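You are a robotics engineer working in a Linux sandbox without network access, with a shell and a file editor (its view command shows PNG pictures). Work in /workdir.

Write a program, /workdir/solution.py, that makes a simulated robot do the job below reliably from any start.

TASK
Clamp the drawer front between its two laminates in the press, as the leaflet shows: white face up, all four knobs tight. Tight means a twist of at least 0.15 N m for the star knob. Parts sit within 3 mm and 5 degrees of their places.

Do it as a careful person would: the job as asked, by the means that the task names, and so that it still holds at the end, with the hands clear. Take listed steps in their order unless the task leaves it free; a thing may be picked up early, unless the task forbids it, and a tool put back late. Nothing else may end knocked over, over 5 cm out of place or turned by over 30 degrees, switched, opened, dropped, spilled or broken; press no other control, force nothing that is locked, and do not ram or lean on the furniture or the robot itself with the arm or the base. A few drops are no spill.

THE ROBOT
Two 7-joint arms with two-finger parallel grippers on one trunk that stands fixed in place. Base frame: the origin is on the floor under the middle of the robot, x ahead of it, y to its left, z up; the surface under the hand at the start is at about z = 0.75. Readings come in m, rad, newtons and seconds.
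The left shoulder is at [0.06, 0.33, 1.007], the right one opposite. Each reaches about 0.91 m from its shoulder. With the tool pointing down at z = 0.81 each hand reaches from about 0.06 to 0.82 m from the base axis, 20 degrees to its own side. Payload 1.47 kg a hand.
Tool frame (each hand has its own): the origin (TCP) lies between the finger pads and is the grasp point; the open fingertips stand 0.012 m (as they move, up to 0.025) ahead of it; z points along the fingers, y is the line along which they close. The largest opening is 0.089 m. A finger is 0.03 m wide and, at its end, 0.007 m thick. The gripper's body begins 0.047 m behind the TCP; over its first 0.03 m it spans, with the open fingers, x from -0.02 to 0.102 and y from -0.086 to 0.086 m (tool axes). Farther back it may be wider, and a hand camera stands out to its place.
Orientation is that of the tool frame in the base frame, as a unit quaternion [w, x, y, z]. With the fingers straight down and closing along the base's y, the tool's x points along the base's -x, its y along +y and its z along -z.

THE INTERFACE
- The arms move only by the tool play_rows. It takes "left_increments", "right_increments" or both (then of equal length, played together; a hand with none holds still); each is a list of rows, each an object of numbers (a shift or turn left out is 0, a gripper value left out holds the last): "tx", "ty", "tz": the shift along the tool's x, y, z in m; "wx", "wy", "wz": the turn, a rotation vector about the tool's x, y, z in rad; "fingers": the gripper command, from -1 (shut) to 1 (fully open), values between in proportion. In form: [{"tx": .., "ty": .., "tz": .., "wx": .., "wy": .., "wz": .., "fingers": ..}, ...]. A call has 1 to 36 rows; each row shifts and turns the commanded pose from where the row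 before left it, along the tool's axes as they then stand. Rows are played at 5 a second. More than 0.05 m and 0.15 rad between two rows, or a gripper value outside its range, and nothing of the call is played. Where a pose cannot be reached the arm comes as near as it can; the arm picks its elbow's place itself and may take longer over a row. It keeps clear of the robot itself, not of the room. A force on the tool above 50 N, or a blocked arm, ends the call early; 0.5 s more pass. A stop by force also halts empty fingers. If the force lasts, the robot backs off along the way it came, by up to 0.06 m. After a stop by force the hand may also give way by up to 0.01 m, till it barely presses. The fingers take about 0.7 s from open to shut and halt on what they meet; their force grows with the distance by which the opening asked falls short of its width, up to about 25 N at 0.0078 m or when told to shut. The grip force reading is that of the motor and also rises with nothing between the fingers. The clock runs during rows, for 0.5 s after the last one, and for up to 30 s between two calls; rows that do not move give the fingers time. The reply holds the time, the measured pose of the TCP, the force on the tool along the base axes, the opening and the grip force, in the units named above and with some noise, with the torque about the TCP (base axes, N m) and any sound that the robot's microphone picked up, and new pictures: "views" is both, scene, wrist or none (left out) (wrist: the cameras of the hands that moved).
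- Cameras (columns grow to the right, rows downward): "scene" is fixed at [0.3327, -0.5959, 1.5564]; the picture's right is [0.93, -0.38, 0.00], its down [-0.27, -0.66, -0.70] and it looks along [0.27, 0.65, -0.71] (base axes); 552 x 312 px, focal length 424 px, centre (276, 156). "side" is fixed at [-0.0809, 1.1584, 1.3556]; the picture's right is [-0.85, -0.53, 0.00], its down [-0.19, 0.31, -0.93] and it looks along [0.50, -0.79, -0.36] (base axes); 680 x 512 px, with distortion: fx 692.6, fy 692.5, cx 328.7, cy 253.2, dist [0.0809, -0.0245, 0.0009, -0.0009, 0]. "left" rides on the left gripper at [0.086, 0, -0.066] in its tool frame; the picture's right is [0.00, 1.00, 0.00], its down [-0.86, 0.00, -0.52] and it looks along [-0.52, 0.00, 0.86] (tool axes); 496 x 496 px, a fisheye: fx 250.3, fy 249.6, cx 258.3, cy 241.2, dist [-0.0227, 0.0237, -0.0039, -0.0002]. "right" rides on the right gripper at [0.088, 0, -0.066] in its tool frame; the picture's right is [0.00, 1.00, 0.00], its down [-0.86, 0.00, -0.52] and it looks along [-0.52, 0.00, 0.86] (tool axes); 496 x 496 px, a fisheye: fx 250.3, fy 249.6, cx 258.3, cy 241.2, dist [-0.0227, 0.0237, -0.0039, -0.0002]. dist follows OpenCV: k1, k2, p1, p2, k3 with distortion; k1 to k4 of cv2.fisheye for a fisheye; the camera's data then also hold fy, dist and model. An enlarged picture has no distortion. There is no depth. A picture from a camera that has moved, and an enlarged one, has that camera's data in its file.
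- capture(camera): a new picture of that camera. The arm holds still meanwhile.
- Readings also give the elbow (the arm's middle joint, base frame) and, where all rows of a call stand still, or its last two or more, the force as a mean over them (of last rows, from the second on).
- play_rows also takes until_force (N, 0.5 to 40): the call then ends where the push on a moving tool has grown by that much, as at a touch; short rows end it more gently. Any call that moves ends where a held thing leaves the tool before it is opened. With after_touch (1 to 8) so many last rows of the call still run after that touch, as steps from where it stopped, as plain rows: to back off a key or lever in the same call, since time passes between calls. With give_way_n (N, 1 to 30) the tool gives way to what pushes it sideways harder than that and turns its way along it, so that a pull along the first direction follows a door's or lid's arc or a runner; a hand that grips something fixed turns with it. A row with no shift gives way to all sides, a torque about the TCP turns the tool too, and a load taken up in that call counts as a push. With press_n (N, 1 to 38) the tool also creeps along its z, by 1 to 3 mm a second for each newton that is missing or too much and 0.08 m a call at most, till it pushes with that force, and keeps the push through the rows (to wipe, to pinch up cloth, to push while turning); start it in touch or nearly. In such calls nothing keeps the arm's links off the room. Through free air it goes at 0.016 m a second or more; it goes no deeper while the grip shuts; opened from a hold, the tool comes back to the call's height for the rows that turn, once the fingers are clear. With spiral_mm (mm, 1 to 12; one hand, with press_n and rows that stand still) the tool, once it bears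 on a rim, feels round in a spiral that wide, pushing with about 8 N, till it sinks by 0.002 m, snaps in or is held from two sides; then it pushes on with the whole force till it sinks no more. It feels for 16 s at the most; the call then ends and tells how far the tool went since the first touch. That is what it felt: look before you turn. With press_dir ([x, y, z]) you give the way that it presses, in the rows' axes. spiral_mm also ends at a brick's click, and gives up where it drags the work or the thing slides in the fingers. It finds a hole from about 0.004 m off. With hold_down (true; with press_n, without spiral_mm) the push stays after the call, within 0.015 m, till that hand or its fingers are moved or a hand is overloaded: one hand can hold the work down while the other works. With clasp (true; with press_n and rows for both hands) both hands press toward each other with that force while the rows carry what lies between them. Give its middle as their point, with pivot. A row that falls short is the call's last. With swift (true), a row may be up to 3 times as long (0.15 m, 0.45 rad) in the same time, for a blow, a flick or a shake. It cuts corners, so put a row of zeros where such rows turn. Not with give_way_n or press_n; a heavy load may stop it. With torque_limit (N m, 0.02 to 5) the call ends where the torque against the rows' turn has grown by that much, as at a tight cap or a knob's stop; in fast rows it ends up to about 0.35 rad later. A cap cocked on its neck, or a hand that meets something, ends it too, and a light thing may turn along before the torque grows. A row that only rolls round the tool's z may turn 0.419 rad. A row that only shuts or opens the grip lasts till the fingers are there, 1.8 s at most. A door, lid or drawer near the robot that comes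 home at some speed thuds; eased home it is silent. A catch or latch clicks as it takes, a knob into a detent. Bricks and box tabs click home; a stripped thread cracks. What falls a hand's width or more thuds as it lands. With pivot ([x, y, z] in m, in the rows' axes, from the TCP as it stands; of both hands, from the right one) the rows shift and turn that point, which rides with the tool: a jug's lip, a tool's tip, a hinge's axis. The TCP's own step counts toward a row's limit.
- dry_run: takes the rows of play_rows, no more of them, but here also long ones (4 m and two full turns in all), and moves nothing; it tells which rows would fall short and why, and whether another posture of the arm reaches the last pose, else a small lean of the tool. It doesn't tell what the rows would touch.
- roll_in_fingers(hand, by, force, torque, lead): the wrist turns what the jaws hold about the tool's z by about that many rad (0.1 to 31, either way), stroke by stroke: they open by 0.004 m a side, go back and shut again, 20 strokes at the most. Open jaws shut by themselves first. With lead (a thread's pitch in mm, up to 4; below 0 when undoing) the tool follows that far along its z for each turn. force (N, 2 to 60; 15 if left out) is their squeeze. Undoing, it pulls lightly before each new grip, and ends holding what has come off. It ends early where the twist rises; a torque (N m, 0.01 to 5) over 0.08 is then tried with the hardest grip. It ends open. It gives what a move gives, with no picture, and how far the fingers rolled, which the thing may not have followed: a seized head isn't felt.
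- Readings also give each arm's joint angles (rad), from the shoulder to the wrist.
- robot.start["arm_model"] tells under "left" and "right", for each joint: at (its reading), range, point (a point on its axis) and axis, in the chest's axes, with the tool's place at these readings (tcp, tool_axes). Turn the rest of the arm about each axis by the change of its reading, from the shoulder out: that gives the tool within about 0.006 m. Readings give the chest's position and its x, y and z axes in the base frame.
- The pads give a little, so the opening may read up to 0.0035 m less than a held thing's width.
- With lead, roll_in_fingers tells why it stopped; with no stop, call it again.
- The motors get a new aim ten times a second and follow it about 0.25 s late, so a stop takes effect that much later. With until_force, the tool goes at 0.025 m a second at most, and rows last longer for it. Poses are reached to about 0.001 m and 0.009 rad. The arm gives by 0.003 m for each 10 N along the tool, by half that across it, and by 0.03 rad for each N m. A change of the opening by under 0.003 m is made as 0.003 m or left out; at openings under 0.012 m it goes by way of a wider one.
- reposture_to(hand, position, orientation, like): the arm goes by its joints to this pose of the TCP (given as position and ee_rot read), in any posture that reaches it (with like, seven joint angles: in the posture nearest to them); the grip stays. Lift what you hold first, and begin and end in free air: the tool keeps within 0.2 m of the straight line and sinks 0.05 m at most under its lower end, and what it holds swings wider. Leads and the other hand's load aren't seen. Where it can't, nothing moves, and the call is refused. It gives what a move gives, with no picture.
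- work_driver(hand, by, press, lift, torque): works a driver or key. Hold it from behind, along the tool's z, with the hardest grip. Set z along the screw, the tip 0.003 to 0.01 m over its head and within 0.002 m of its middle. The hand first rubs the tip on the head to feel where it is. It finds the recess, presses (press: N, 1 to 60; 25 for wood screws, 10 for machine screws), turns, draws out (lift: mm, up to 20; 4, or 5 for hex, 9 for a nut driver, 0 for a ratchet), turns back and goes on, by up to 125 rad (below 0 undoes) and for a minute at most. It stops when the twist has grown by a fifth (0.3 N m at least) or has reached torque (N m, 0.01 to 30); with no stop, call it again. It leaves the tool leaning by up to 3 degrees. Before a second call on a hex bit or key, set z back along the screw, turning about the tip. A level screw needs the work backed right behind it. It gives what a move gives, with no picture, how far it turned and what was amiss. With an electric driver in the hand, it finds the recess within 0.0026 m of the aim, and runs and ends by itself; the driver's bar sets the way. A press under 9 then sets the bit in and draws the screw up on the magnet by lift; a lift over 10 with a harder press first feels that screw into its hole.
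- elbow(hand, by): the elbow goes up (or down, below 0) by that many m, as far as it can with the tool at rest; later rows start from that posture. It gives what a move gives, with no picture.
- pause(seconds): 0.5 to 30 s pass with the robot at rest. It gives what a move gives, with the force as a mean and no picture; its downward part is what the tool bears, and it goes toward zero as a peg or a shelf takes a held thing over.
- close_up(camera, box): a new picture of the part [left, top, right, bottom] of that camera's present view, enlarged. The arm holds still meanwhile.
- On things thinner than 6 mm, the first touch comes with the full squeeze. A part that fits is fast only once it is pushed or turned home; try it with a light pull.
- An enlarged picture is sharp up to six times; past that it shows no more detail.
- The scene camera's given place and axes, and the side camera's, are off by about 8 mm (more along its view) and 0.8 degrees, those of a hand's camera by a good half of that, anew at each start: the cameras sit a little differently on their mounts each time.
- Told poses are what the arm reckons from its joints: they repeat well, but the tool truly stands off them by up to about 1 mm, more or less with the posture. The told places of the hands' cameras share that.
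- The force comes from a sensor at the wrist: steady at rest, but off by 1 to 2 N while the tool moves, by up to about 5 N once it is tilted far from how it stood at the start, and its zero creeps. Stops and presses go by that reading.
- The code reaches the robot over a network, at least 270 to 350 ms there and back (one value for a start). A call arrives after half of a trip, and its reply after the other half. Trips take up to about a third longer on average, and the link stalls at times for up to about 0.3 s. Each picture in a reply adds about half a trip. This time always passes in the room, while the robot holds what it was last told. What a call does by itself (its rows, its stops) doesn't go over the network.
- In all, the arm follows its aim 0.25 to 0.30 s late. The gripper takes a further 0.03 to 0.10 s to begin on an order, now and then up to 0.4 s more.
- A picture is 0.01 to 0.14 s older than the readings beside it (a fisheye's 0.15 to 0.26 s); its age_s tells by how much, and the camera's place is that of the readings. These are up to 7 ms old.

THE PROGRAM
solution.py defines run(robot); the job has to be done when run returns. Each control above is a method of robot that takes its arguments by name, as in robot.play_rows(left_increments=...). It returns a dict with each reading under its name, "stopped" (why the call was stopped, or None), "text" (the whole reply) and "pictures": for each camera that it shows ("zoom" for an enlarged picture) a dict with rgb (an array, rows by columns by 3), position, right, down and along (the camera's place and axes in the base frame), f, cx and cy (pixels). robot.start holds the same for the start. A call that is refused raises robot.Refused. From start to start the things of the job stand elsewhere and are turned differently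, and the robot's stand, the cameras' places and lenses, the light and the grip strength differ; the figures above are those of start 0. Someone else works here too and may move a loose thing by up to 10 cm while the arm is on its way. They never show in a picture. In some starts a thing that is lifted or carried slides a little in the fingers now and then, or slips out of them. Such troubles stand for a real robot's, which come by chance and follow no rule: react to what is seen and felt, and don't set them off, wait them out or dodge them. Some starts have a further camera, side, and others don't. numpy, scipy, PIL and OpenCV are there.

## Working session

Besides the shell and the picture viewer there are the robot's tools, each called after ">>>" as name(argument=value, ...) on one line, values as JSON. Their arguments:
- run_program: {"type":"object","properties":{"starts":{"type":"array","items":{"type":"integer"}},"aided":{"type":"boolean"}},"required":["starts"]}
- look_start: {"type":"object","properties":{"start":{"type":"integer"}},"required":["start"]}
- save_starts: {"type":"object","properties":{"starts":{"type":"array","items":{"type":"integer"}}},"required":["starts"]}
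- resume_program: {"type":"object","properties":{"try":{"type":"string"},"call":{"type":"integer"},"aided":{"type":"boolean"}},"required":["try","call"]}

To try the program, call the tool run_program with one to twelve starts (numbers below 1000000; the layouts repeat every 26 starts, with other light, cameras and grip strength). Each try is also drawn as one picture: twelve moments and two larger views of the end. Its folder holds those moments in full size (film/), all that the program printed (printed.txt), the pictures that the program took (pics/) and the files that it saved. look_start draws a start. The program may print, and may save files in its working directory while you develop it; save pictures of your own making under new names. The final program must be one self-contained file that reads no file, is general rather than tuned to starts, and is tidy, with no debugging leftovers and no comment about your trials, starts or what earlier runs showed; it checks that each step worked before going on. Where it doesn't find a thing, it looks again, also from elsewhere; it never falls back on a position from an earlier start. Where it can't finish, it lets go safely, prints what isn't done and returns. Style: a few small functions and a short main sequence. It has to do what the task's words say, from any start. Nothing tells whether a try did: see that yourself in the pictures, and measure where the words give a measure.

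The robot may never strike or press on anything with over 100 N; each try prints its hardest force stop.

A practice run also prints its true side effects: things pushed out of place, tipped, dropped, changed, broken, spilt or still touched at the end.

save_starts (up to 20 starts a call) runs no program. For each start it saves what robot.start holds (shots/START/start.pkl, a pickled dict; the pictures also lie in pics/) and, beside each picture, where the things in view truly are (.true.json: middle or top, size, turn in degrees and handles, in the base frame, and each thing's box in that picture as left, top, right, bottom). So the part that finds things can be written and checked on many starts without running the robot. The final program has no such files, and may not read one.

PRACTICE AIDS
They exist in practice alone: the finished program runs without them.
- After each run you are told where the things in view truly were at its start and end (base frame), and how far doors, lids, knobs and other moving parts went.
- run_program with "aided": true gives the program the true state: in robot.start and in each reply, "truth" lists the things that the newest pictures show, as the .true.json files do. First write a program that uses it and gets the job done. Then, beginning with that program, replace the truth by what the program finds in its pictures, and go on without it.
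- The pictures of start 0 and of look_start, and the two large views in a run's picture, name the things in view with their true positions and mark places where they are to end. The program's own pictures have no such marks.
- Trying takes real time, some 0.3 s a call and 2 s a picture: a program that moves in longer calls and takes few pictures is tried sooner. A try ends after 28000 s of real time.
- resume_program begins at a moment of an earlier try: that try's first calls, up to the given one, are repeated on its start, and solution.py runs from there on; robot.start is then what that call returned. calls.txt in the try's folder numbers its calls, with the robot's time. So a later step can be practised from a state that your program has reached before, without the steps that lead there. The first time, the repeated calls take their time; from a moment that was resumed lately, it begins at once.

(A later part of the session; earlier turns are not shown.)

```bash
cd /workdir; cat dev/a_vision.py
```

```text
"""Loads the laminate press as its leaflet shows and tightens the four star knobs.

Everything is located with the hand cameras, by fitting the edges of simple solid models.
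Poses are 4 x 4 matrices in the base frame; a part's origin is the middle of its underside.
"""
from dataclasses import dataclass
from itertools import product

import cv2
import numpy as np
from numpy.linalg import inv, norm
from scipy.ndimage import maximum_filter1d
from scipy.optimize import least_squares
from scipy.spatial.transform import Rotation

TABLE, BOARD = 0.750, 0.768


# ---------------------------------------------------------------- geometry

def frame(x=0.0, y=0.0, z=0.0, yaw=0.0, pitch=0.0, roll=0.0):
    return pose_of([x, y, z], Rotation.from_euler("ZYX", [yaw, pitch, roll]))


def pose_of(position, rotation):
    pose = np.eye(4)
    pose[:3, :3], pose[:3, 3] = rotation.as_matrix(), position
    return pose


def twist(vector):
    return pose_of(vector[:3], Rotation.from_rotvec(vector[3:]))


def untwist(pose):
    return np.r_[pose[:3, 3], Rotation.from_matrix(pose[:3, :3]).as_rotvec()]


def moved(pose, points):
    return np.asarray(points) @ pose[:3, :3].T + pose[:3, 3]


def raised(pose, by):
    return frame(z=by) @ pose


def heading(vector):
    return np.arctan2(vector[1], vector[0])


def apart(a, b):
    return norm(a[:2, 3] - b[:2, 3])


def tilt_of(pose):
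    """A pose's rotation without its turn about the vertical."""
    _, pitch, roll = Rotation.from_matrix(pose[:3, :3]).as_euler("ZYX")
    return frame(pitch=pitch, roll=roll)


def behind(eye, points, boxes):
    """Which points are hidden from the eye by any of the boxes, each given by two corners."""
    a, b = (boxes - eye).transpose(1, 2, 0)[..., None] / (points - eye + 1e-12).T[:, None]
    enter, leave = np.minimum(a, b).max(0), np.maximum(a, b).min(0)
    return ((enter < leave) & (enter < 1) & (leave > 0)).any(0)


class Prism:
    """An upright solid, or a hole, with a counter-clockwise outline."""

    def __init__(self, ring, tangents, low, high, hole=False):
        self.ring, self.low, self.high, self.hole = ring, low, high, hole
        self.tangents = np.c_[tangents / norm(tangents, axis=1)[:, None], np.zeros(len(ring))]
        self.box = [np.r_[ring.min(0), low] + 5e-4, np.r_[ring.max(0), high] - 5e-4]

    def rim(self, z):
        return np.c_[self.ring, np.full(len(self.ring), z)]

    def edges(self, eye):
        """Rows of point and direction along the edges that show from the eye."""
        facing = np.cross(eye - self.rim(0), self.tangents)[:, 2] > 0
        facing &= not self.hole
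        rows = [np.c_[self.rim(self.high), self.tangents][facing | (eye[2] > self.high)],
                np.c_[self.rim(self.low), self.tangents][(facing | (eye[2] < self.low)) & (self.low < self.high)]]
        heights = np.arange(self.low + 0.0016, self.high - 0.0005, np.clip((self.high - self.low) / 9, 0.001, 0.003))
        for i in np.flatnonzero(facing != np.roll(facing, 1)):
            corner = (self.ring[i] + self.ring[i - 1]) / 2
            rows.append(np.reshape([[*corner, z, 0, 0, 1] for z in heights], (-1, 6)))
        return np.vstack(rows)


def block(length, width, low, high, at=(0, 0)):
    corners = np.array([[1, 1], [-1, 1], [-1, -1], [1, -1], [1, 1]]) * [length / 2, width / 2] + at
    sides = [np.linspace(a, b, int(np.clip(norm(b - a) / 0.003, 8, 30))) for a, b in zip(corners, corners[1:])]
    return Prism(np.vstack(sides), np.vstack([np.gradient(side, axis=0) for side in sides]), low, high)


def disc(radius, low, high, at=(0, 0), lobes=0.0, hole=False):
    angle = np.linspace(0, 2 * np.pi, 60 if radius > 0.005 else 20, endpoint=False)
    ring = (radius - lobes * np.cos(6 * angle))[:, None] * np.c_[np.sin(-angle), np.cos(angle)] + at
    return Prism(ring, np.roll(ring, -1, 0) - np.roll(ring, 1, 0), low, high, hole)


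@dataclass(eq=False)
class Part:
    name: str
    solids: list
    width: float = 0.0      # between the jaws, which close along the part's y
    tips: float = 0.0       # height of the fingertips over the part's underside
    ways: int = 2           # turns about its z that look alike
    rests: tuple = ()       # pitch and roll of the ways it may lie after a fall

    def __post_init__(self):
        self.points = np.vstack([s.rim(z) for s in self.solids for z in np.linspace(s.low, s.high, 3)])
        self.height, self.radius = self.points[:, 2].max(), norm(self.points[:, :2], axis=1).max()
        self.grain = float(np.clip(self.radius / 25, 0.0006, 0.0016))
        self.round = self.ways > 2
        self.spins = [frame(yaw=np.radians(spin)) for spin in range(0, 360, 15 if self.round else 180)]

    def boxes(self, but=None):
        return np.reshape([solid.box for solid in self.solids if solid is not but and not solid.hole], (-1, 2, 3))

    def edges(self, eye):
        """Points and directions of the edges that show from the eye, all in the part's frame."""
        rows = [(solid, solid.edges(eye)) for solid in self.solids]
        rows = np.vstack([edge[~behind(eye, edge[:, :3], self.boxes(but=solid))] for solid, edge in rows])
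        foreshortened = norm(np.cross(rows[:, 3:], eye / norm(eye)), axis=1)
        evenly = np.diff(np.cumsum(foreshortened).round(), prepend=0) > 0
        return rows[evenly, :3], rows[evenly, 3:]


@dataclass(eq=False)
class Thing:
    part: Part
    pose: np.ndarray
    score: float = 1.0

    def points(self):
        return moved(self.pose, self.part.points)

    def middle(self):
        return moved(self.pose, [0, 0, self.part.height / 2])

    def hides(self, eye, points):
        return behind(moved(inv(self.pose), eye), moved(inv(self.pose), points), self.part.boxes())

    def cuts(self, other, depth):
        """Whether the other thing reaches deeper than that into this one."""
        local, boxes = moved(inv(self.pose), other.points())[:, None], self.part.boxes()
        return ((local > boxes[:, 0] + depth) & (local < boxes[:, 1] - depth)).all(2).any()

    def holds_middle_of(self, other):
        room = np.ptp(self.part.points, axis=0) / 2 + [0.005, 0.005, 0.015 if other.part is self.part else 0.004]
        return (abs((other.middle() - self.middle()) @ self.pose[:3, :3]) < room).all()


# ---------------------------------------------------------------- the kit

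STUDS = [(-0.048, 0.045), (-0.048, -0.045), (0.048, 0.045), (0.048, -0.045)]
STUD_TOP, GUIDE_TOP = 0.110, 0.059
PRESS = Part("press", [block(0.132, 0.200, 0.022, 0.022), block(0.056, 0.172, 0.032, 0.032),
                       *[block(0.070, 0.0052, 0.059, 0.059, (0, y)) for y in (-0.0916, 0.0916)],
                       *[disc(0.004, 0.030, STUD_TOP - 0.001, at) for at in STUDS]])
LOADED_PRESS = Part("press without its bed", PRESS.solids[:1] + PRESS.solids[2:])
STUD = Part("stud", [disc(0.004, 0.097, STUD_TOP - 0.001), disc(0.003, STUD_TOP, STUD_TOP)])
RISER_PLACES = [(0.010, y) for y in (0.160, 0.246, 0.332, -0.160)]
FIXTURES = Part("bench, board, press, risers and corner stops", [
    block(2, 2, -0.1, TABLE - BOARD), block(0.49, 0.74, -0.1, 0, (0.125, 0)),
    block(0.132, 0.200, 0, 0.022), block(0.056, 0.172, 0, 0.032), *PRESS.solids[4:],
    *[block(0.070, 0.005, 0.022, GUIDE_TOP, (0, y)) for y in (-0.0916, 0.0916)],
    *[block(0.006, 0.022, 0.022, GUIDE_TOP, at) for at in product((-0.032, 0.032), (-0.081, 0.081))],
    *[block(0.012, 0.034, 0, 0.010, (x + side, y)) for x, y in RISER_PLACES for side in (-0.055, 0.055)],
    *[block(0.032, 0.032, 0, 0.010, at) for at in product((-0.061, 0.061), (-0.095, 0.095))]])

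PROPPED = ((0.3, 0), (0, 0.35), (0.6, 0), (0, 0.8))
BROWN = Part("brown laminate", [block(0.170, 0.056, 0, 0.0015)], 0.056, -0.003, rests=PROPPED)
FRONT = Part("drawer front", [block(0.170, 0.056, 0, 0.015)], 0.056, 0.003, rests=PROPPED)
WHITE = Part("white laminate", [block(0.170, 0.056, 0, 0.0015)], 0.056, -0.003, rests=PROPPED)
BLOCK = Part("red block", [block(0.170, 0.056, 0, 0.018)], 0.056, 0.004, rests=PROPPED)
BAR = Part("bar", [block(0.126, 0.022, 0, 0.018), *[disc(0.0047, 0, 0.018, (x, 0), hole=True) for x in (-0.048, 0.048)]],
           0.022, 0.004, rests=((0, 1.57), (0.35, 0), (0.35, 1.57), (0, 0.7)))
SPACER = Part("spacer", [disc(0.011, 0, 0.010), disc(0.0047, 0, 0.010, hole=True)],
              0.022, 0.0015, 60, rests=((1.57, 0), (0.6, 0)))
KNOB = Part("knob", [disc(0.0168, 0.010, 0.022, lobes=0.0022), disc(0.010, 0, 0.010), disc(0.0046, 0, 0.022, hole=True)],
            0.038, 0.008, 6, rests=((3.14, 0), (0.77, 0), (1.57, 0), (2.6, 0)))

COLOURS = {BROWN: (100, 80, 66), FRONT: (194, 186, 159), WHITE: (205, 217, 226), BLOCK: (165, 103, 93)}

# Where each part goes, in the press's frame, in the leaflet's order.
STEPS = [(BROWN, frame(z=0.032, yaw=np.pi / 2)), (FRONT, frame(z=0.0335, yaw=np.pi / 2)),
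         (WHITE, frame(z=0.0485, yaw=np.pi / 2)), (BLOCK, frame(z=0.050, yaw=np.pi / 2)),
         *[(BAR, frame(y=y, z=0.068)) for y in (0.045, -0.045)],
         *[(SPACER, frame(*at, 0.086)) for at in STUDS], *[(KNOB, frame(*at, 0.102)) for at in STUDS]]

# The heights that each part lies on when nothing has disturbed it.
RISERS = BOARD + 0.010
LEVELS = {**dict.fromkeys(COLOURS, [RISERS]), **dict.fromkeys((BAR, SPACER, KNOB), [BOARD, TABLE])}

# Points on the leaflet, on the board's rim and on a fence before the tools beside the board, in the press's frame.
KEEP_OFF = [*[[0.177 + 0.5 * up, y, 0.866 * up] for up in np.linspace(0, 0.3, 21) for y in np.linspace(-0.21, 0.21, 29)],
            *product([-0.12], np.linspace(-0.37, 0.37, 150), [0]), *product(np.linspace(-0.12, 0.37, 100), [-0.37, 0.37], [0]),
            *product(np.linspace(-0.3, 0.3, 41), [0.445], np.linspace(0, 0.2, 14))]


def fingertip(opening):
    """How far the fingertips stand ahead of the TCP."""
    return np.interp(opening, [0, 0.022, 0.036, 0.055, 0.07, 0.089], [0.0245, 0.025, 0.0243, 0.022, 0.0186, 0.012])


def hand_boxes(opening):
    """Corners of boxes round the hand, in the tool frame; the last two hold the camera."""
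    tip, jaw = fingertip(opening), opening / 2
    link = np.linspace([0, jaw + 0.011, tip - 0.050], [0, 0.048 + 0.4 * opening, tip - 0.069 - 0.2 * opening], 7)
    finger = np.array([[[-0.015, jaw, tip - 0.010], [0.015, jaw + 0.008, tip]],
                       [[-0.015, jaw, -0.047], [0.015, jaw + 0.014, tip - 0.010]],
                       *[[point - [0.007, 0.005, 0.005], point + [0.007, 0.005, 0.005]] for point in link]])
    rest = [[[-0.022, -0.053, -0.080], [0.024, 0.053, -0.047]], [[-0.055, -0.058, -0.25], [0.04, 0.058, -0.08]],
            [[0.040, -0.010, -0.140], [0.075, 0.010, -0.090]], [[0.074, -0.018, -0.11], [0.114, 0.018, -0.060]]]
    return np.vstack([finger, np.sort(finger * [1, -1, 1], axis=1), rest])


# ---------------------------------------------------------------- vision

class View:
    """An enlarged picture from a hand camera, with the hand's state at that moment."""

    def __init__(self, picture, mount, tool, opening):
        axes = np.transpose([picture[key] for key in ("right", "down", "along")])
        self.told = pose_of(picture["position"], Rotation.from_matrix(axes))
        self.tool, self.opening = tool, opening
        self.focal, self.centre = picture["f"], np.array([picture["cx"], picture["cy"]])
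        self.image, self.blurred = np.sqrt(np.asarray(picture["rgb"], np.float32)), {}
        self.correct(mount)

    def correct(self, mount):
        """Takes the camera to sit that far off its told place."""
        self.camera = self.told @ mount
        self.eye = self.camera[:3, 3]

    def pixels(self, points, camera=None):
        local = moved(inv(self.camera if camera is None else camera), points)
        return local[..., :2] / np.maximum(local[..., 2:], 1e-3) * self.focal + self.centre

    def pixel_size(self, point):
        return abs(moved(inv(self.camera), point)[2]) / self.focal

    def colours(self, points, blur=0.8):
        """Colours at a two-dimensional array of points."""
        u, blur = self.pixels(points).astype(np.float32), round(blur, 1)
        if blur not in self.blurred:
            self.blurred[blur] = cv2.GaussianBlur(self.image, (0, 0), blur)
        return cv2.remap(self.blurred[blur], u[..., 0], u[..., 1], cv2.INTER_LINEAR, borderMode=cv2.BORDER_REPLICATE)

    def shows(self, points, others=()):
        """Which points are in the picture and hidden neither by the hand nor by the other things."""
        u = self.pixels(points)
        seen = ((u > 3) & (u < np.array(self.image.shape[1::-1]) - 4)).all(1)
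        eye, local = moved(inv(self.tool), self.eye), moved(inv(self.tool), points)
        seen &= ~behind(eye, local, hand_boxes(self.opening)[:-3] + [[-0.001], [0.001]])
        for other in others:
            seen &= ~other.hides(self.eye, points)
        return seen


def edge_responses(view, centre, z, grain, half, others):
    """A level map round the centre of how well the picture shows an edge, for 12 edge directions."""
    x, y = np.mgrid[-half:half + 1, -half:half + 1] * grain
    points = np.dstack([x + centre[0], y + centre[1], np.full(x.shape, z)])
    ortho = view.colours(points, max(0.7, 0.6 * grain / view.pixel_size(points[half, half])))
    gradient = np.gradient(ortho, axis=0) + 1j * np.gradient(ortho, axis=1)
    doubled = (gradient ** 2).sum(2)
    coarse = points[::4, ::4]
    shown = view.shows(coarse.reshape(-1, 3), others).reshape(coarse.shape[:2])
    doubled *= cv2.resize(shown.astype(np.float32), x.shape) / (abs(doubled) + 0.06)
    return [cv2.GaussianBlur(-(doubled * np.exp(-2j * angle)).real.astype(np.float32), (0, 0), 0.8)
            for angle in np.arange(12) * np.pi / 12]


def matches(view, part, centre, half, turns, others):
    """For each turn of a part, a level map round the centre of how well the picture shows its edges."""
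    margin, maps = int(norm(part.points, axis=1).max() / part.grain) + 2, {}
    scores = np.zeros((len(turns), 2 * half + 1, 2 * half + 1), np.float32)
    ray = (centre - view.eye) / (centre - view.eye)[2]
    for score, turn in zip(scores, turns):
        points, directions = (moved(turn, x) for x in part.edges(moved(inv(turn), view.eye - centre)))
        bearings = np.round(heading((directions - directions[:, 2:] * ray).T) * 12 / np.pi).astype(int) % 12
        cells = np.round(points / [part.grain, part.grain, 0.002]).astype(int) + [margin, margin, 0]
        for (i, j, level), bearing in zip(cells, bearings):
            if level not in maps:
                maps[level] = edge_responses(view, centre, centre[2] + 0.002 * level, part.grain, half + margin, others)
            score += maps[level][bearing][i:i + 2 * half + 1, j:j + 2 * half + 1]
        score /= len(cells)
    return scores


def scan(views, part, centre, span, count, tilt=frame(), others=()):
    """The likeliest poses of a part with that tilt at the centre's height, up to span from it."""
    yaws = np.arange(0, 2 * np.pi / (part.ways if abs(tilt[2, 2]) > 0.999 else 1), 3 * part.grain / part.radius)
    turns, half = [frame(yaw=yaw) @ tilt for yaw in yaws], int(span / part.grain)
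    scores = sum(matches(view, part, centre, half, turns, others) for view in views) / len(views)
    best, poses = scores.max(0), []
    while len(poses) < count and best.max() > 0.15:
        i, j = np.unravel_index(best.argmax(), best.shape)
        poses.append(frame(*centre + np.array([i - half, j - half, 0]) * part.grain) @ turns[scores[:, i, j].argmax()])
        cv2.circle(best, (int(j), int(i)), 10, 0, -1)
    return poses


def edges_in(view, part, pose, others):
    """A part's edge points that the view shows, with the picture's directions along and across the edges."""
    points, along = part.edges(moved(inv(pose), view.eye))
    points, along = moved(pose, points), along @ pose[:3, :3].T
    seen = view.shows(points, others)
    seen &= seen.sum() > max(12, 0.15 * len(seen))
    rays = points[seen] - view.eye
    across = np.cross(along[seen], rays)
    along = np.cross(rays, across)
    return points[seen], *(x / (norm(x, axis=1)[:, None] + 1e-12) for x in (along, across))


def edge_offsets(view, points, directions, normals, reach):
    """How far along each normal the picture's nearest clear edge lies, and whether there is one."""
    size = view.pixel_size(points.mean(0))
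    width = max(size, 1.5e-4)
    reach = max(reach, 2 * width)
    steps = np.arange(-reach - width, reach + 1.25 * width, width / 2)
    line = points[:, None] + steps[None, :, None] * normals[:, None]
    profile = np.mean([view.colours(line + k * width * directions[:, None], 0.8 * width / size)
                       for k in (-3, -1.5, 0, 1.5, 3)], axis=0)
    slope, steps = norm(profile[:, 2:] - profile[:, :-2], axis=2), steps[1:-1]
    before, peak, after = slope[:, :-2], slope[:, 1:-1], slope[:, 2:]
    merit = np.sqrt(peak) * (peak >= before) * (peak >= after) * np.exp(-(steps[1:-1] / reach) ** 2)
    at = np.arange(len(points)), merit.argmax(1)
    fraction = (before - after)[at] / np.minimum(2 * (before - 2 * peak + after)[at], -1e-6)
    return steps[1:-1][at[1]] + fraction.clip(-1, 1) * width / 2, (merit[at] > 0) & (peak[at] > 0.22)


def agreement(view, thing, others=()):
    """How well the picture shows a thing's edges: on the whole, and along their weakest stretch. 1 is best."""
    points, along, across = edges_in(view, thing.part, thing.pose, others)
    if not len(points):
        return 0.0, 0.0
    size = view.pixel_size(points.mean(0))
    width = max(size, 2e-4)
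    grid = [points + width * (i * across + j * along) for i in range(-2, 3) for j in range(-2, 3)]
    patch = view.colours(np.array(grid), 0.8 * width / size).reshape(5, 5, -1, 3)
    a = np.average(((patch[2:, 1:-1] - patch[:-2, 1:-1]) ** 2).sum(3).mean(1), 0, [1, 2, 1])
    b = np.average(((patch[1:-1, 2:] - patch[1:-1, :-2]) ** 2).sum(3).mean(1), 0, [1, 2, 1])
    each, stretch = (a - b) / (a + b + 0.1), max(3, len(points) // 6)
    return each.mean(), np.convolve(each, np.ones(stretch) / stretch, "valid").min()


def clarity(views, thing, others):
    return np.mean([agreement(view, thing, others) for view in views])


def fit(views, part, start, slack, reach=0.003, others=()):
    """Draws a part's edges onto the pictures'. Slack is the doubt in the start along and about the base's axes."""
    shift, pose, stiffness = np.zeros(6), start, np.diag(np.array(slack) ** -2.0)
    for span in np.geomspace(reach, 0.0008, 6):
        rows = [np.zeros((0, 8))]
        for view in views:
            points, along, across = edges_in(view, part, pose, others)
            if len(points):
                offsets, found = edge_offsets(view, points, along, across, span)
                rows.append(np.c_[across, np.cross(points - pose[:3, 3], across), offsets, found / len(found)])
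        rows, step = np.vstack(rows), np.zeros(6)
        jacobian, offsets, weights = rows[:, :6], rows[:, 6], rows[:, 7] / 1e-4 ** 2
        for _ in range(6):
            weighted = jacobian.T * weights / (1 + (1.5 * (offsets - jacobian @ step) / span) ** 2) ** 2
            step = np.linalg.solve(weighted @ jacobian + stiffness, weighted @ offsets - stiffness @ shift)
        shift += step
        pose = pose_of(start[:3, 3] + shift[:3], Rotation.from_rotvec(shift[3:]) * Rotation.from_matrix(start[:3, :3]))
    return Thing(part, pose, np.mean([agreement(view, Thing(part, pose), others)[0] for view in views]))


def colour_fits(view, thing):
    """Whether the top of a slab looks more like its own kind than like the other slabs."""
    if thing.part not in COLOURS:
        return True
    top = moved(thing.pose, thing.part.points * [0.7, 0.7, 0] + [0, 0, thing.part.height])
    seen = np.median(view.colours(top[None], 2.0)[0], axis=0) ** 2 + 1

    def unlike(part):
        red, green, blue = np.log(seen / COLOURS[part])
        return norm([red - green, blue - green, 0.25 * green])

    return min(COLOURS, key=unlike) is thing.part


def detect(view, part, centre, span, count, others):
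    """Things of one part that lie flat at the centre's height, the clearest first."""
    found = []
    for start in scan([view], part, centre, span, count):
        seen = fit([view], part, start, [0.005, 0.005, 0.0004, 0.002, 0.002, 0.2], 2.5 * part.grain, others).pose
        thing = Thing(part, frame(*seen[:2, 3], centre[2], heading(seen[:, 0])))
        thing.score = clarity([view], thing, others)
        plain = view.shows(thing.points(), others).mean() > 0.5
        if thing.score > (0.4 if part.round else 0.5) and plain and colour_fits(view, thing):
            found.append(thing)
    return sorted(found, key=lambda thing: -thing.score)


def distinct(things):
    """The clearest things, without those that share a place with a clearer one."""
    kept = []
    for thing in sorted(things, key=lambda thing: -thing.score):
        if not any(thing.holds_middle_of(other) or other.holds_middle_of(thing) for other in kept):
            kept.append(thing)
    return kept


ADRIFT = [0.01, 0.01, 0.01, 0.2, 0.2, 0.2]


def guesses(view, part, tilt, centre, span, others):
    """The likeliest poses, at any height and near that tilt, that one view suggests for a part."""
    levels = BOARD - moved(tilt, part.points)[:, 2].min() + np.arange(-0.018, 0.1, 0.018 if part.round else 0.009)
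    found = [fit([view], part, start, ADRIFT, 3 * part.grain, others) for z in levels
             for start in scan([view], part, np.r_[centre[:2], z], span, 8 if part.round else 2, tilt)]
    return distinct([thing for thing in found if thing.score > 0.45 and plausible(thing, view, others, 0.01)])[:8]


def plausible(thing, view, others, depth=0.003):
    return colour_fits(view, thing) and not any(other.cuts(thing, depth) for other in others)


def triangulate(views, guess, eye, others):
    """Slides a guess along its line of sight to where the views agree, and fits it to them all."""
    ray = (guess.middle() - eye) / norm(guess.middle() - eye)
    slid = [Thing(guess.part, frame(*step * ray) @ guess.pose) for step in np.arange(-0.036, 0.037, 0.002)]
    start = max(slid, key=lambda thing: sum(agreement(view, thing, others)[0] for view in views if view.eye is not eye))
    return fit(views, guess.part, start.pose, ADRIFT, 3 * guess.part.grain, others)


def grounded(views, part, tilt, centre, span, others):
    """The poses with that tilt on the table or the board that all the views together suggest."""
    lowest = moved(tilt, part.points)[:, 2].min()
    starts = [start for z in (TABLE, BOARD) for start in scan(views, part, np.r_[centre[:2], z - lowest], span, 50, tilt, others)]
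    starts = [start for start in starts if plausible(Thing(part, start), views[0], others)]
    return [fit(views, part, start, [0.003, 0.003, 0.0005, 0.05, 0.05, 0.2], 3 * part.grain, others) for start in starts]


def locate(views, part, centre, span, others):
    """Things of one part in any pose round the centre, the clearest first."""
    found = []
    for pitch, roll in [(0, 0), *part.rests]:
        search = part, frame(pitch=pitch, roll=roll), centre, span, others
        found += [triangulate(views, guess, view.eye, others) for view in views for guess in guesses(view, *search)]
        found += grounded(views, *search) if part.round else []
    for thing in found:
        thing.score = clarity(views, thing, others)
    return distinct([thing for thing in found if thing.score > 0.25 and plausible(thing, views[0], others)])


def fit_press(view, starts, reach):
    fits = [fit([view], PRESS, start, [0.01, 0.01, 0.01, 0.01, 0.01, 0.05], reach) for start in starts]
    return max(fits, key=lambda thing: thing.score, default=None)


def spot_press(view, centre, span):
    """The press as a camera sees it whose seat on the hand is not yet known, or None."""
    levels = BOARD + np.linspace(-0.018, 0.018, 7)
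    best = fit_press(view, [start for z in levels for start in scan([view], PRESS, np.r_[centre[:2], z], span, 1)], 0.005)
    if best is None or best.score < 0.5:
        return None
    return best.pose if best.pose[0, 0] > 0 else best.pose @ frame(yaw=np.pi)


def reconcile(sightings):
    """The camera's seat and the press's pose that best explain (view, press as seen) at several turns of the hand."""
    points = PRESS.points[::7]

    def misses(x):
        press = moved(frame(x[6], x[7], BOARD, x[8]), points)
        rows = [(view.pixels(press, view.told @ twist(x[:6])) - view.pixels(moved(seen, points))).ravel()
                for view, seen in sightings]
        return np.concatenate(rows + [x[:6] / 0.005])

    first = sightings[0][1]
    x = least_squares(misses, np.r_[np.zeros(6), first[:2, 3], heading(first[:, 0])], x_scale=1e-3, loss="soft_l1").x
    return twist(x[:6]), frame(x[6], x[7], BOARD, x[8])


def calibrate(sightings):
    """The camera's true seat and the press's pose; each better seat makes for better sightings."""
    mount, press = reconcile(sightings)
    for _ in range(3):
        for view, _ in sightings:
            view.correct(mount)
        starts = [raised(press, z) for z in (-0.003, 0, 0.003)]
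        mount, press = reconcile([(view, fit_press(view, starts, 0.002).pose) for view, _ in sightings])
    return mount, press
```

```bash
cd /workdir; cat dev/b_arm.py
```

```text
# ---------------------------------------------------------------- arms

CRUISE = 0.945      # height of the TCP at which a held part clears the loaded press
STRIDE = 0.045      # length of a row through free air
STILL = {"tx": 0.0}


class Setback(Exception):
    """A step went wrong and may be tried again."""


class Unfinished(Exception):
    """The job can't go on."""


def level_unit(angle):
    return np.array([np.cos(angle), np.sin(angle)])


def fingers(opening):
    return {"fingers": float(np.clip(opening / 0.0445 - 1, -1, 1))}


def tool_at(x, y, z, yaw, lean=0.0):
    """Fingers down, the camera on the side that yaw points to, the fingers leaning that way."""
    return frame(x, y, z, yaw, -lean, np.pi)


def backed(tool, by):
    """A pose that far above the tool's, on the line along which the jaws slide off what they hold."""
    way = [0, 0, 1] - tool[2, 1] * tool[:3, 1]
    return frame(*by * way / norm(way)) @ tool


class Arm:
    def __init__(self, robot, side):
        self.robot, self.side, self.sign = robot, side, 1 if side == "left" else -1
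        self.shoulder = robot.start["chest position"] + np.array([0.06, 0.33 * self.sign, 0])
        self.lens = robot.start["pictures"][side]
        self.note(robot.start)
        self.seat = inv(self.tool) @ View(self.lens, np.eye(4), self.tool, self.opening).told
        self.mount, self.parked = np.eye(4), False
        self.load = None    # what the jaws are at, in the tool's frame

    def note(self, reply):
        """Keeps a reply's readings, and tells whether its call ran to the end."""
        w, x, y, z = reply[self.side + "_ee_rot"]
        self.tool = pose_of(reply[self.side + "_position"], Rotation.from_quat([x, y, z, w]))
        self.opening, self.reply = reply[self.side + "_width"], reply
        return not reply["stopped"]

    def swing(self, tool):
        """The wrist's turn: 0 with the camera away from the shoulder, its ends near half a turn."""
        return (heading(tool[:, 0]) - heading(tool[:3, 3] - self.shoulder) + np.pi) % (2 * np.pi) - np.pi

    def spare(self, tool):
        """How much farther the arm could stretch at this pose."""
        along = tool[:3, 2]
        flange = tool[:3, 3] - 0.2465 * along - self.shoulder
        out = flange - (flange @ along) * along
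        return 0.640 - norm(flange - 0.076 * out / norm(out))

    def within_reach(self, tool):
        """A pose, drawn toward the shoulder as far as the arm needs."""
        while self.spare(tool) < 0:
            tool = frame(*0.003 * level_unit(heading(self.shoulder - tool[:3, 3]))) @ tool
        return tool

    def gap_to(self, pose, lever):
        """How far the tool is from a pose; a turn counts as the shift that it gives at that lever."""
        return norm(untwist(inv(pose) @ self.tool) * [1, 1, 1, lever, lever, lever])

    def play(self, rows, **options):
        self.parked = False
        return all(self.note(self.robot.play_rows(**{self.side + "_increments": rows[i:i + 36]}, **options))
                   for i in range(0, len(rows), 36))

    def poses_through(self, goals, step):
        """Poses along straight lines through the goals, with the wrist turning the way that it can."""
        def numbers(tool):
            _, pitch, roll = Rotation.from_matrix(tool[:3, :3] * [1, -1, -1]).as_euler("ZYX")
            return np.r_[tool[:3, 3], heading(tool[:3, 3] - self.shoulder) + self.swing(tool), pitch, roll + np.pi]

        stops, poses = [numbers(tool) for tool in goals], [goals[0]]
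        for a, b in zip(stops, stops[1:]):
            count = int(np.ceil(max(norm((b - a)[:3]) / step, abs(b - a)[3:].sum() / 0.14) - 0.001))
            poses += [frame(*x) for x in np.linspace(a, b, count + 1)[1:]]
        return poses

    def rows_through(self, goals, step):
        poses = self.poses_through([self.tool, *goals], step)
        return [dict(zip(("tx", "ty", "tz", "wx", "wy", "wz"), untwist(inv(a) @ b).tolist()))
                for a, b in zip(poses, poses[1:])]

    def move(self, *goals):
        """Goes through the goals, and keeps to that way where the arm falls short of a pose on it."""
        way = self.poses_through([self.tool, *goals], STRIDE)[1:]
        while way:
            if not self.play(self.rows_through(way[:32], STRIDE)[:34] + [STILL] * 2):
                raise Setback(f"the {self.side} arm was stopped: {self.reply['stopped']}")
            gaps = [self.gap_to(pose, 0.15) - 0.0005 * i for i, pose in enumerate(way[:32])]
            if min(gaps) > 0.05:
                raise Setback(f"the {self.side} arm can't follow its way")
            del way[:np.argmin(gaps) + 1]

    def way_to(self, goal, step):
        """Gets the arm ready for a journey, and gives its poses at cruising height; it turns only while fairly upright."""
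        turn, lift, _, _, forearm, bend, _ = self.reply[self.side + "_joint angles"]
        folded = (lift < 0.05 or abs(turn) > 1.7) and norm((goal[:3, 3] - self.shoulder)[:2]) > 0.48
        if folded or abs(forearm) > 1.8 or bend < -0.1:
            self.unfold(heading(goal[:3, 3] - self.shoulder), self.swing(goal))
        first, last = (raised(tool, max(0.0, CRUISE - tool[2, 3])) for tool in (self.tool, goal))
        eased = [tool if tool[2, 2] < -0.8 else tool_at(*tool[:3, 3], heading(tool[:, 0])) for tool in (first, last)]
        return [self.within_reach(tool) for tool in self.poses_through([first, *eased, last], step)]

    def travel(self, goal, opening):
        """Takes the empty hand up, across and down to the goal, with the jaws never wider than they will be there."""
        if opening < self.opening - 0.002:
            self.jaws(opening)
        self.move(*self.way_to(goal, STRIDE), goal)
        if opening > self.opening + 0.002:
            self.jaws(opening)

    def carry(self, goal, around):
        """Takes the load to the goal no higher than the way needs, so that it wouldn't fall far."""
        way = self.way_to(goal, 0.03)
        heights = [self.tool[2, 3], *maximum_filter1d([around.safe_height(self, tool) for tool in way], 3), goal[2, 3]]
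        self.move(*[raised(tool, min(max(heights[:i + 2]), max(heights[i + 1:])) - tool[2, 3])
                    for i, tool in enumerate(way)], goal)

    def settle(self, goal):
        """Comes down on a nearby goal as exactly as the joints allow."""
        self.move(raised(goal, 0.008), goal)
        for _ in range(2):
            if apart(self.tool, goal) > 5e-4:
                self.move(goal)
        if self.gap_to(goal, 0.06) > 0.004:
            raise Setback(f"the {self.side} arm fell short")

    def lower(self, goal, force=5):
        """Goes gently toward the goal until it touches something. Returns how far above the goal it is."""
        self.play(self.rows_through([goal], 0.003), until_force=force)
        return self.tool[2, 3] - goal[2, 3]

    def bear_down(self, rows, force, **options):
        self.play(rows, press_n=force, press_dir=(-self.tool[2, :3]).tolist(), **options)

    def feel_in(self):
        """Feels round for the way on, where a hole has come down beside its stud."""
        self.bear_down([STILL] * 5, 8, spiral_mm=4)

    def jaws(self, opening):
        self.play([fingers(opening)])

    def width(self):
        return width_of(self.load.part, inv(self.load.pose))

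    def holds(self):
        return abs(self.opening - self.width()) < 0.0045

    def let_go(self):
        """Opens the jaws, the less the nearer one finger is to the ground, and draws them back."""
        self.jaws(self.width() + 0.011 - 0.007 * abs(self.tool[2, 1]))
        self.load = None
        self.move(backed(self.tool, 0.055))

    def park(self):
        if not self.parked:
            self.travel(tool_at(0.38, 0.50 * self.sign, 1.04, 0.3 * self.sign), self.opening)
            self.parked = True

    def unfold(self, out, swing=0.0):
        """Brings the elbow up and ahead, high over the bench: a folded arm would wind up on reaching out."""
        self.move(raised(self.tool, max(0.0, 1.01 - self.tool[2, 3])))
        tool = tool_at(*self.shoulder[:2] + 0.51 * level_unit(out), 1.03, out + np.clip(swing, -2.5, 2.5))
        x, y, z, w = Rotation.from_matrix(tool[:3, :3]).as_quat().tolist()
        try:
            reply = self.robot.reposture_to(hand=self.side, position=tool[:3, 3].tolist(), orientation=[w, x, y, z],
                                            like=[0.0, 0.3, 0.0, 1.8, 0.0, 1.2, float(swing * self.sign)])
        except self.robot.Refused:
            return
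        if not self.note(reply):
            raise Setback(f"the {self.side} arm was stopped: {reply['stopped']}")

    def overlook(self, point, height, swing=0.0, aside=0.0):
        """Brings the camera to that height over the point, or aside of it, as nearly as the arm reaches."""
        out = heading(point - self.shoulder)
        lean = 0.0 if aside else 0.25 * max(np.cos(swing), 0.2)
        for back in np.arange(0, 0.4, 0.02):
            eye = point[:2] + aside * level_unit(out + swing) - back * level_unit(out)
            tool = tool_at(*eye, BOARD + height, out + swing, lean) @ frame(*-self.seat[:3, 3])
            tool = tool @ frame(yaw=self.swing(tool) - np.clip(self.swing(tool), -2.8, 2.8))
            if self.spare(tool) > 0.01:
                break
        self.travel(tool, 0.089)

    def look(self, points, margin):
        """A view that just takes in the points, with a margin in metres round them."""
        local = moved(inv(self.tool @ self.seat @ self.mount), points)
        rays, pad = local[:, :2] / np.maximum(local[:, 2:], 0.02), margin / np.median(norm(local, axis=1))
        (left, top), (right, bottom) = (rays.min(0) - pad).clip(-1.6, 0.9), (rays.max(0) + pad).clip(-0.9, 1.6)
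        x, y = (left + right) / 2, (top + bottom) / 2
        sides = np.array([[left, y], [x, top], [right, y], [x, bottom]])
        off = norm(sides, axis=1)[:, None] + 1e-9
        pixels = sides * np.arctan(off) / off * self.lens["f"] + [self.lens["cx"], self.lens["cy"]]
        box = pixels[range(4), [0, 1, 0, 1]].clip(0, self.lens["rgb"].shape[0])
        picture = self.robot.close_up(camera=self.side, box=box.round().tolist())["pictures"]["zoom"]
        return View(picture, self.mount, self.tool, self.opening)

    def look_round(self, point, span):
        return self.look(point + span * np.array([[1, 0, 0], [-1, 0, 0], [0, 1, 0], [0, -1, 0]]), 0.0)


# ---------------------------------------------------------------- grasps

GAP = 0.013     # the jaws open this much wider than the part
BERTH = 0.017   # a carried part keeps this far off everything

# The fingers' lean, and where along the fingertips' edge the part's middle lies.
STYLES = [(0, 0), (0, -0.007), (0, 0.007), (0.2, -0.008), (0.38, -0.009), (0.55, -0.009)]


def grasp_of(part, lean=0.0, offset=0.0):
    """The tool's pose in the frame of an upright part that it holds."""
    return tool_at(0, 0, part.tips + (0.015 + offset) * np.sin(lean), 0, lean) @ frame(-offset, 0, -fingertip(part.width))


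def width_of(part, grasp):
    return part.height if abs(grasp[2, 1]) > 0.7 else part.width


def odd_grasps(thing):
    """Grasps along the middle line of a thing that lies askew or hemmed in, and how far the fingertips pass that line."""
    part, axes, up = thing.part, thing.pose[:3, :3].T, np.array([0, 0, 1])
    if part.round:
        lines = [frame(yaw=heading(axes[2]), pitch=np.arccos(axes[2, 2].clip(-1, 1))) @ spin for spin in part.spins]
        lines, shifts = [line[:3, 1] for line in lines if abs(line[2, 1]) < 0.05], (-0.011, 0, 0.011)
    else:
        line = min(axes[1:], key=lambda axis: abs(axis[2]))
        lines, shifts = (line, -line), np.linspace(-1, 1, 9) * (part.points[:, 0].max() - 0.017)
    depths = (0.004, 0.008) if part.round or part.tips < 0 else (0.0, 0.004, 0.008)
    for line, shift, depth, lean in product(lines, shifts, depths, (0, -0.3, 0.3, -0.55, 0.6)):
        ahead = np.cross(up, line) / norm(np.cross(up, line))
        tool = pose_of(thing.middle(), Rotation.from_matrix(np.c_[ahead, line, np.cross(ahead, line)])) @ frame(pitch=lean)
        tool = tool @ frame(x=shift) if part.round else frame(*shift * axes[0]) @ tool
        grasp = inv(thing.pose) @ tool
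        yield grasp @ frame(z=depth - fingertip(width_of(part, grasp))), depth


def hand_corners(tool, opening):
    boxes = hand_boxes(opening)
    return moved(tool, np.vstack([boxes[:, corner, [0, 1, 2]] for corner in product((0, 1), repeat=3)]))


class Surroundings:
    """The things and points that a hand must keep off, and the poses that it has tried among them."""

    def __init__(self, things, points, tried):
        self.things, self.tried = things, tried
        self.points = np.vstack([points] + [thing.points()[::2] for thing in things])

    def tries(self, tool):
        return sum(abs(tool - earlier)[:3].max() < 0.1 and apart(tool, earlier) < 0.005 for earlier in self.tried)

    def gap(self, pose, boxes, level):
        """The least distance between boxes in that pose and what stands higher than the level."""
        near = self.points[(self.points[:, 2] > level) & (norm(self.points - pose[:3, 3], axis=1) < 0.24)]
        local = moved(inv(pose), near)[:, None]
        return norm(np.maximum(0, np.maximum(boxes[:, 0] - local, local - boxes[:, 1])), axis=2).min(initial=0.1)

    def room(self, tool, opening):
        """The least distance between the hand and what stands higher than its fingertips."""
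        tips = moved(tool, list(product((-0.015, 0.015), (-opening / 2, opening / 2), [fingertip(opening)])))
        return self.gap(tool, hand_boxes(opening), tips[:, 2].min() - 5e-4)

    def safe_height(self, arm, tool):
        """The least height of the TCP at which a hand and its load pass well clear of everything."""
        lowest = np.vstack([hand_corners(tool, arm.opening), moved(tool, arm.load.points())])[:, 2].min()
        bodies = (frame(), hand_boxes(arm.opening)), (arm.load.pose, arm.load.part.boxes())
        for lift in np.arange(BOARD + BERTH - lowest, 0.04, 0.004)[::-1]:
            if any(self.gap(raised(tool, lift - 0.004) @ pose, boxes, BOARD + 0.001) < BERTH for pose, boxes in bodies):
                break
        return tool[2, 3] + lift

    def merit(self, arm, tool, opening):
        """How well a pose suits the arm and the surroundings; below 0 it won't do."""
        spare = min(arm.spare(tool), arm.spare(raised(tool, CRUISE - tool[2, 3])))
        swing, lean = abs(arm.swing(tool)), np.arccos(np.clip(-tool[2, 2], -1, 1))
        if spare < 0 or lean > 0.95 or swing > (2.92 if lean < 0.1 else 1.9):
            return -1.0
        corners, sky = hand_corners(tool, opening), tool[:3, 3] + [0, 0, 50]
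        clear = self.room(tool, opening)
        if clear < 0.0012 or any(thing.hides(sky, corners).any() for thing in self.things):
            return -1.0
        return 1.5 + 200 * min(clear, 0.005) + 60 * min(clear, 0.012) + 15 * min(spare, 0.02) - 1.2 * lean - 0.03 * swing ** 2

    def best_spin(self, arm, thing, grasp):
        """The best of a thing's like-looking turns for a grasp of it, as (merit, turn)."""
        opening = width_of(thing.part, grasp) + GAP
        return max(((self.merit(arm, thing.pose @ spin @ grasp, opening), spin) for spin in thing.part.spins),
                   key=lambda option: option[0])
```

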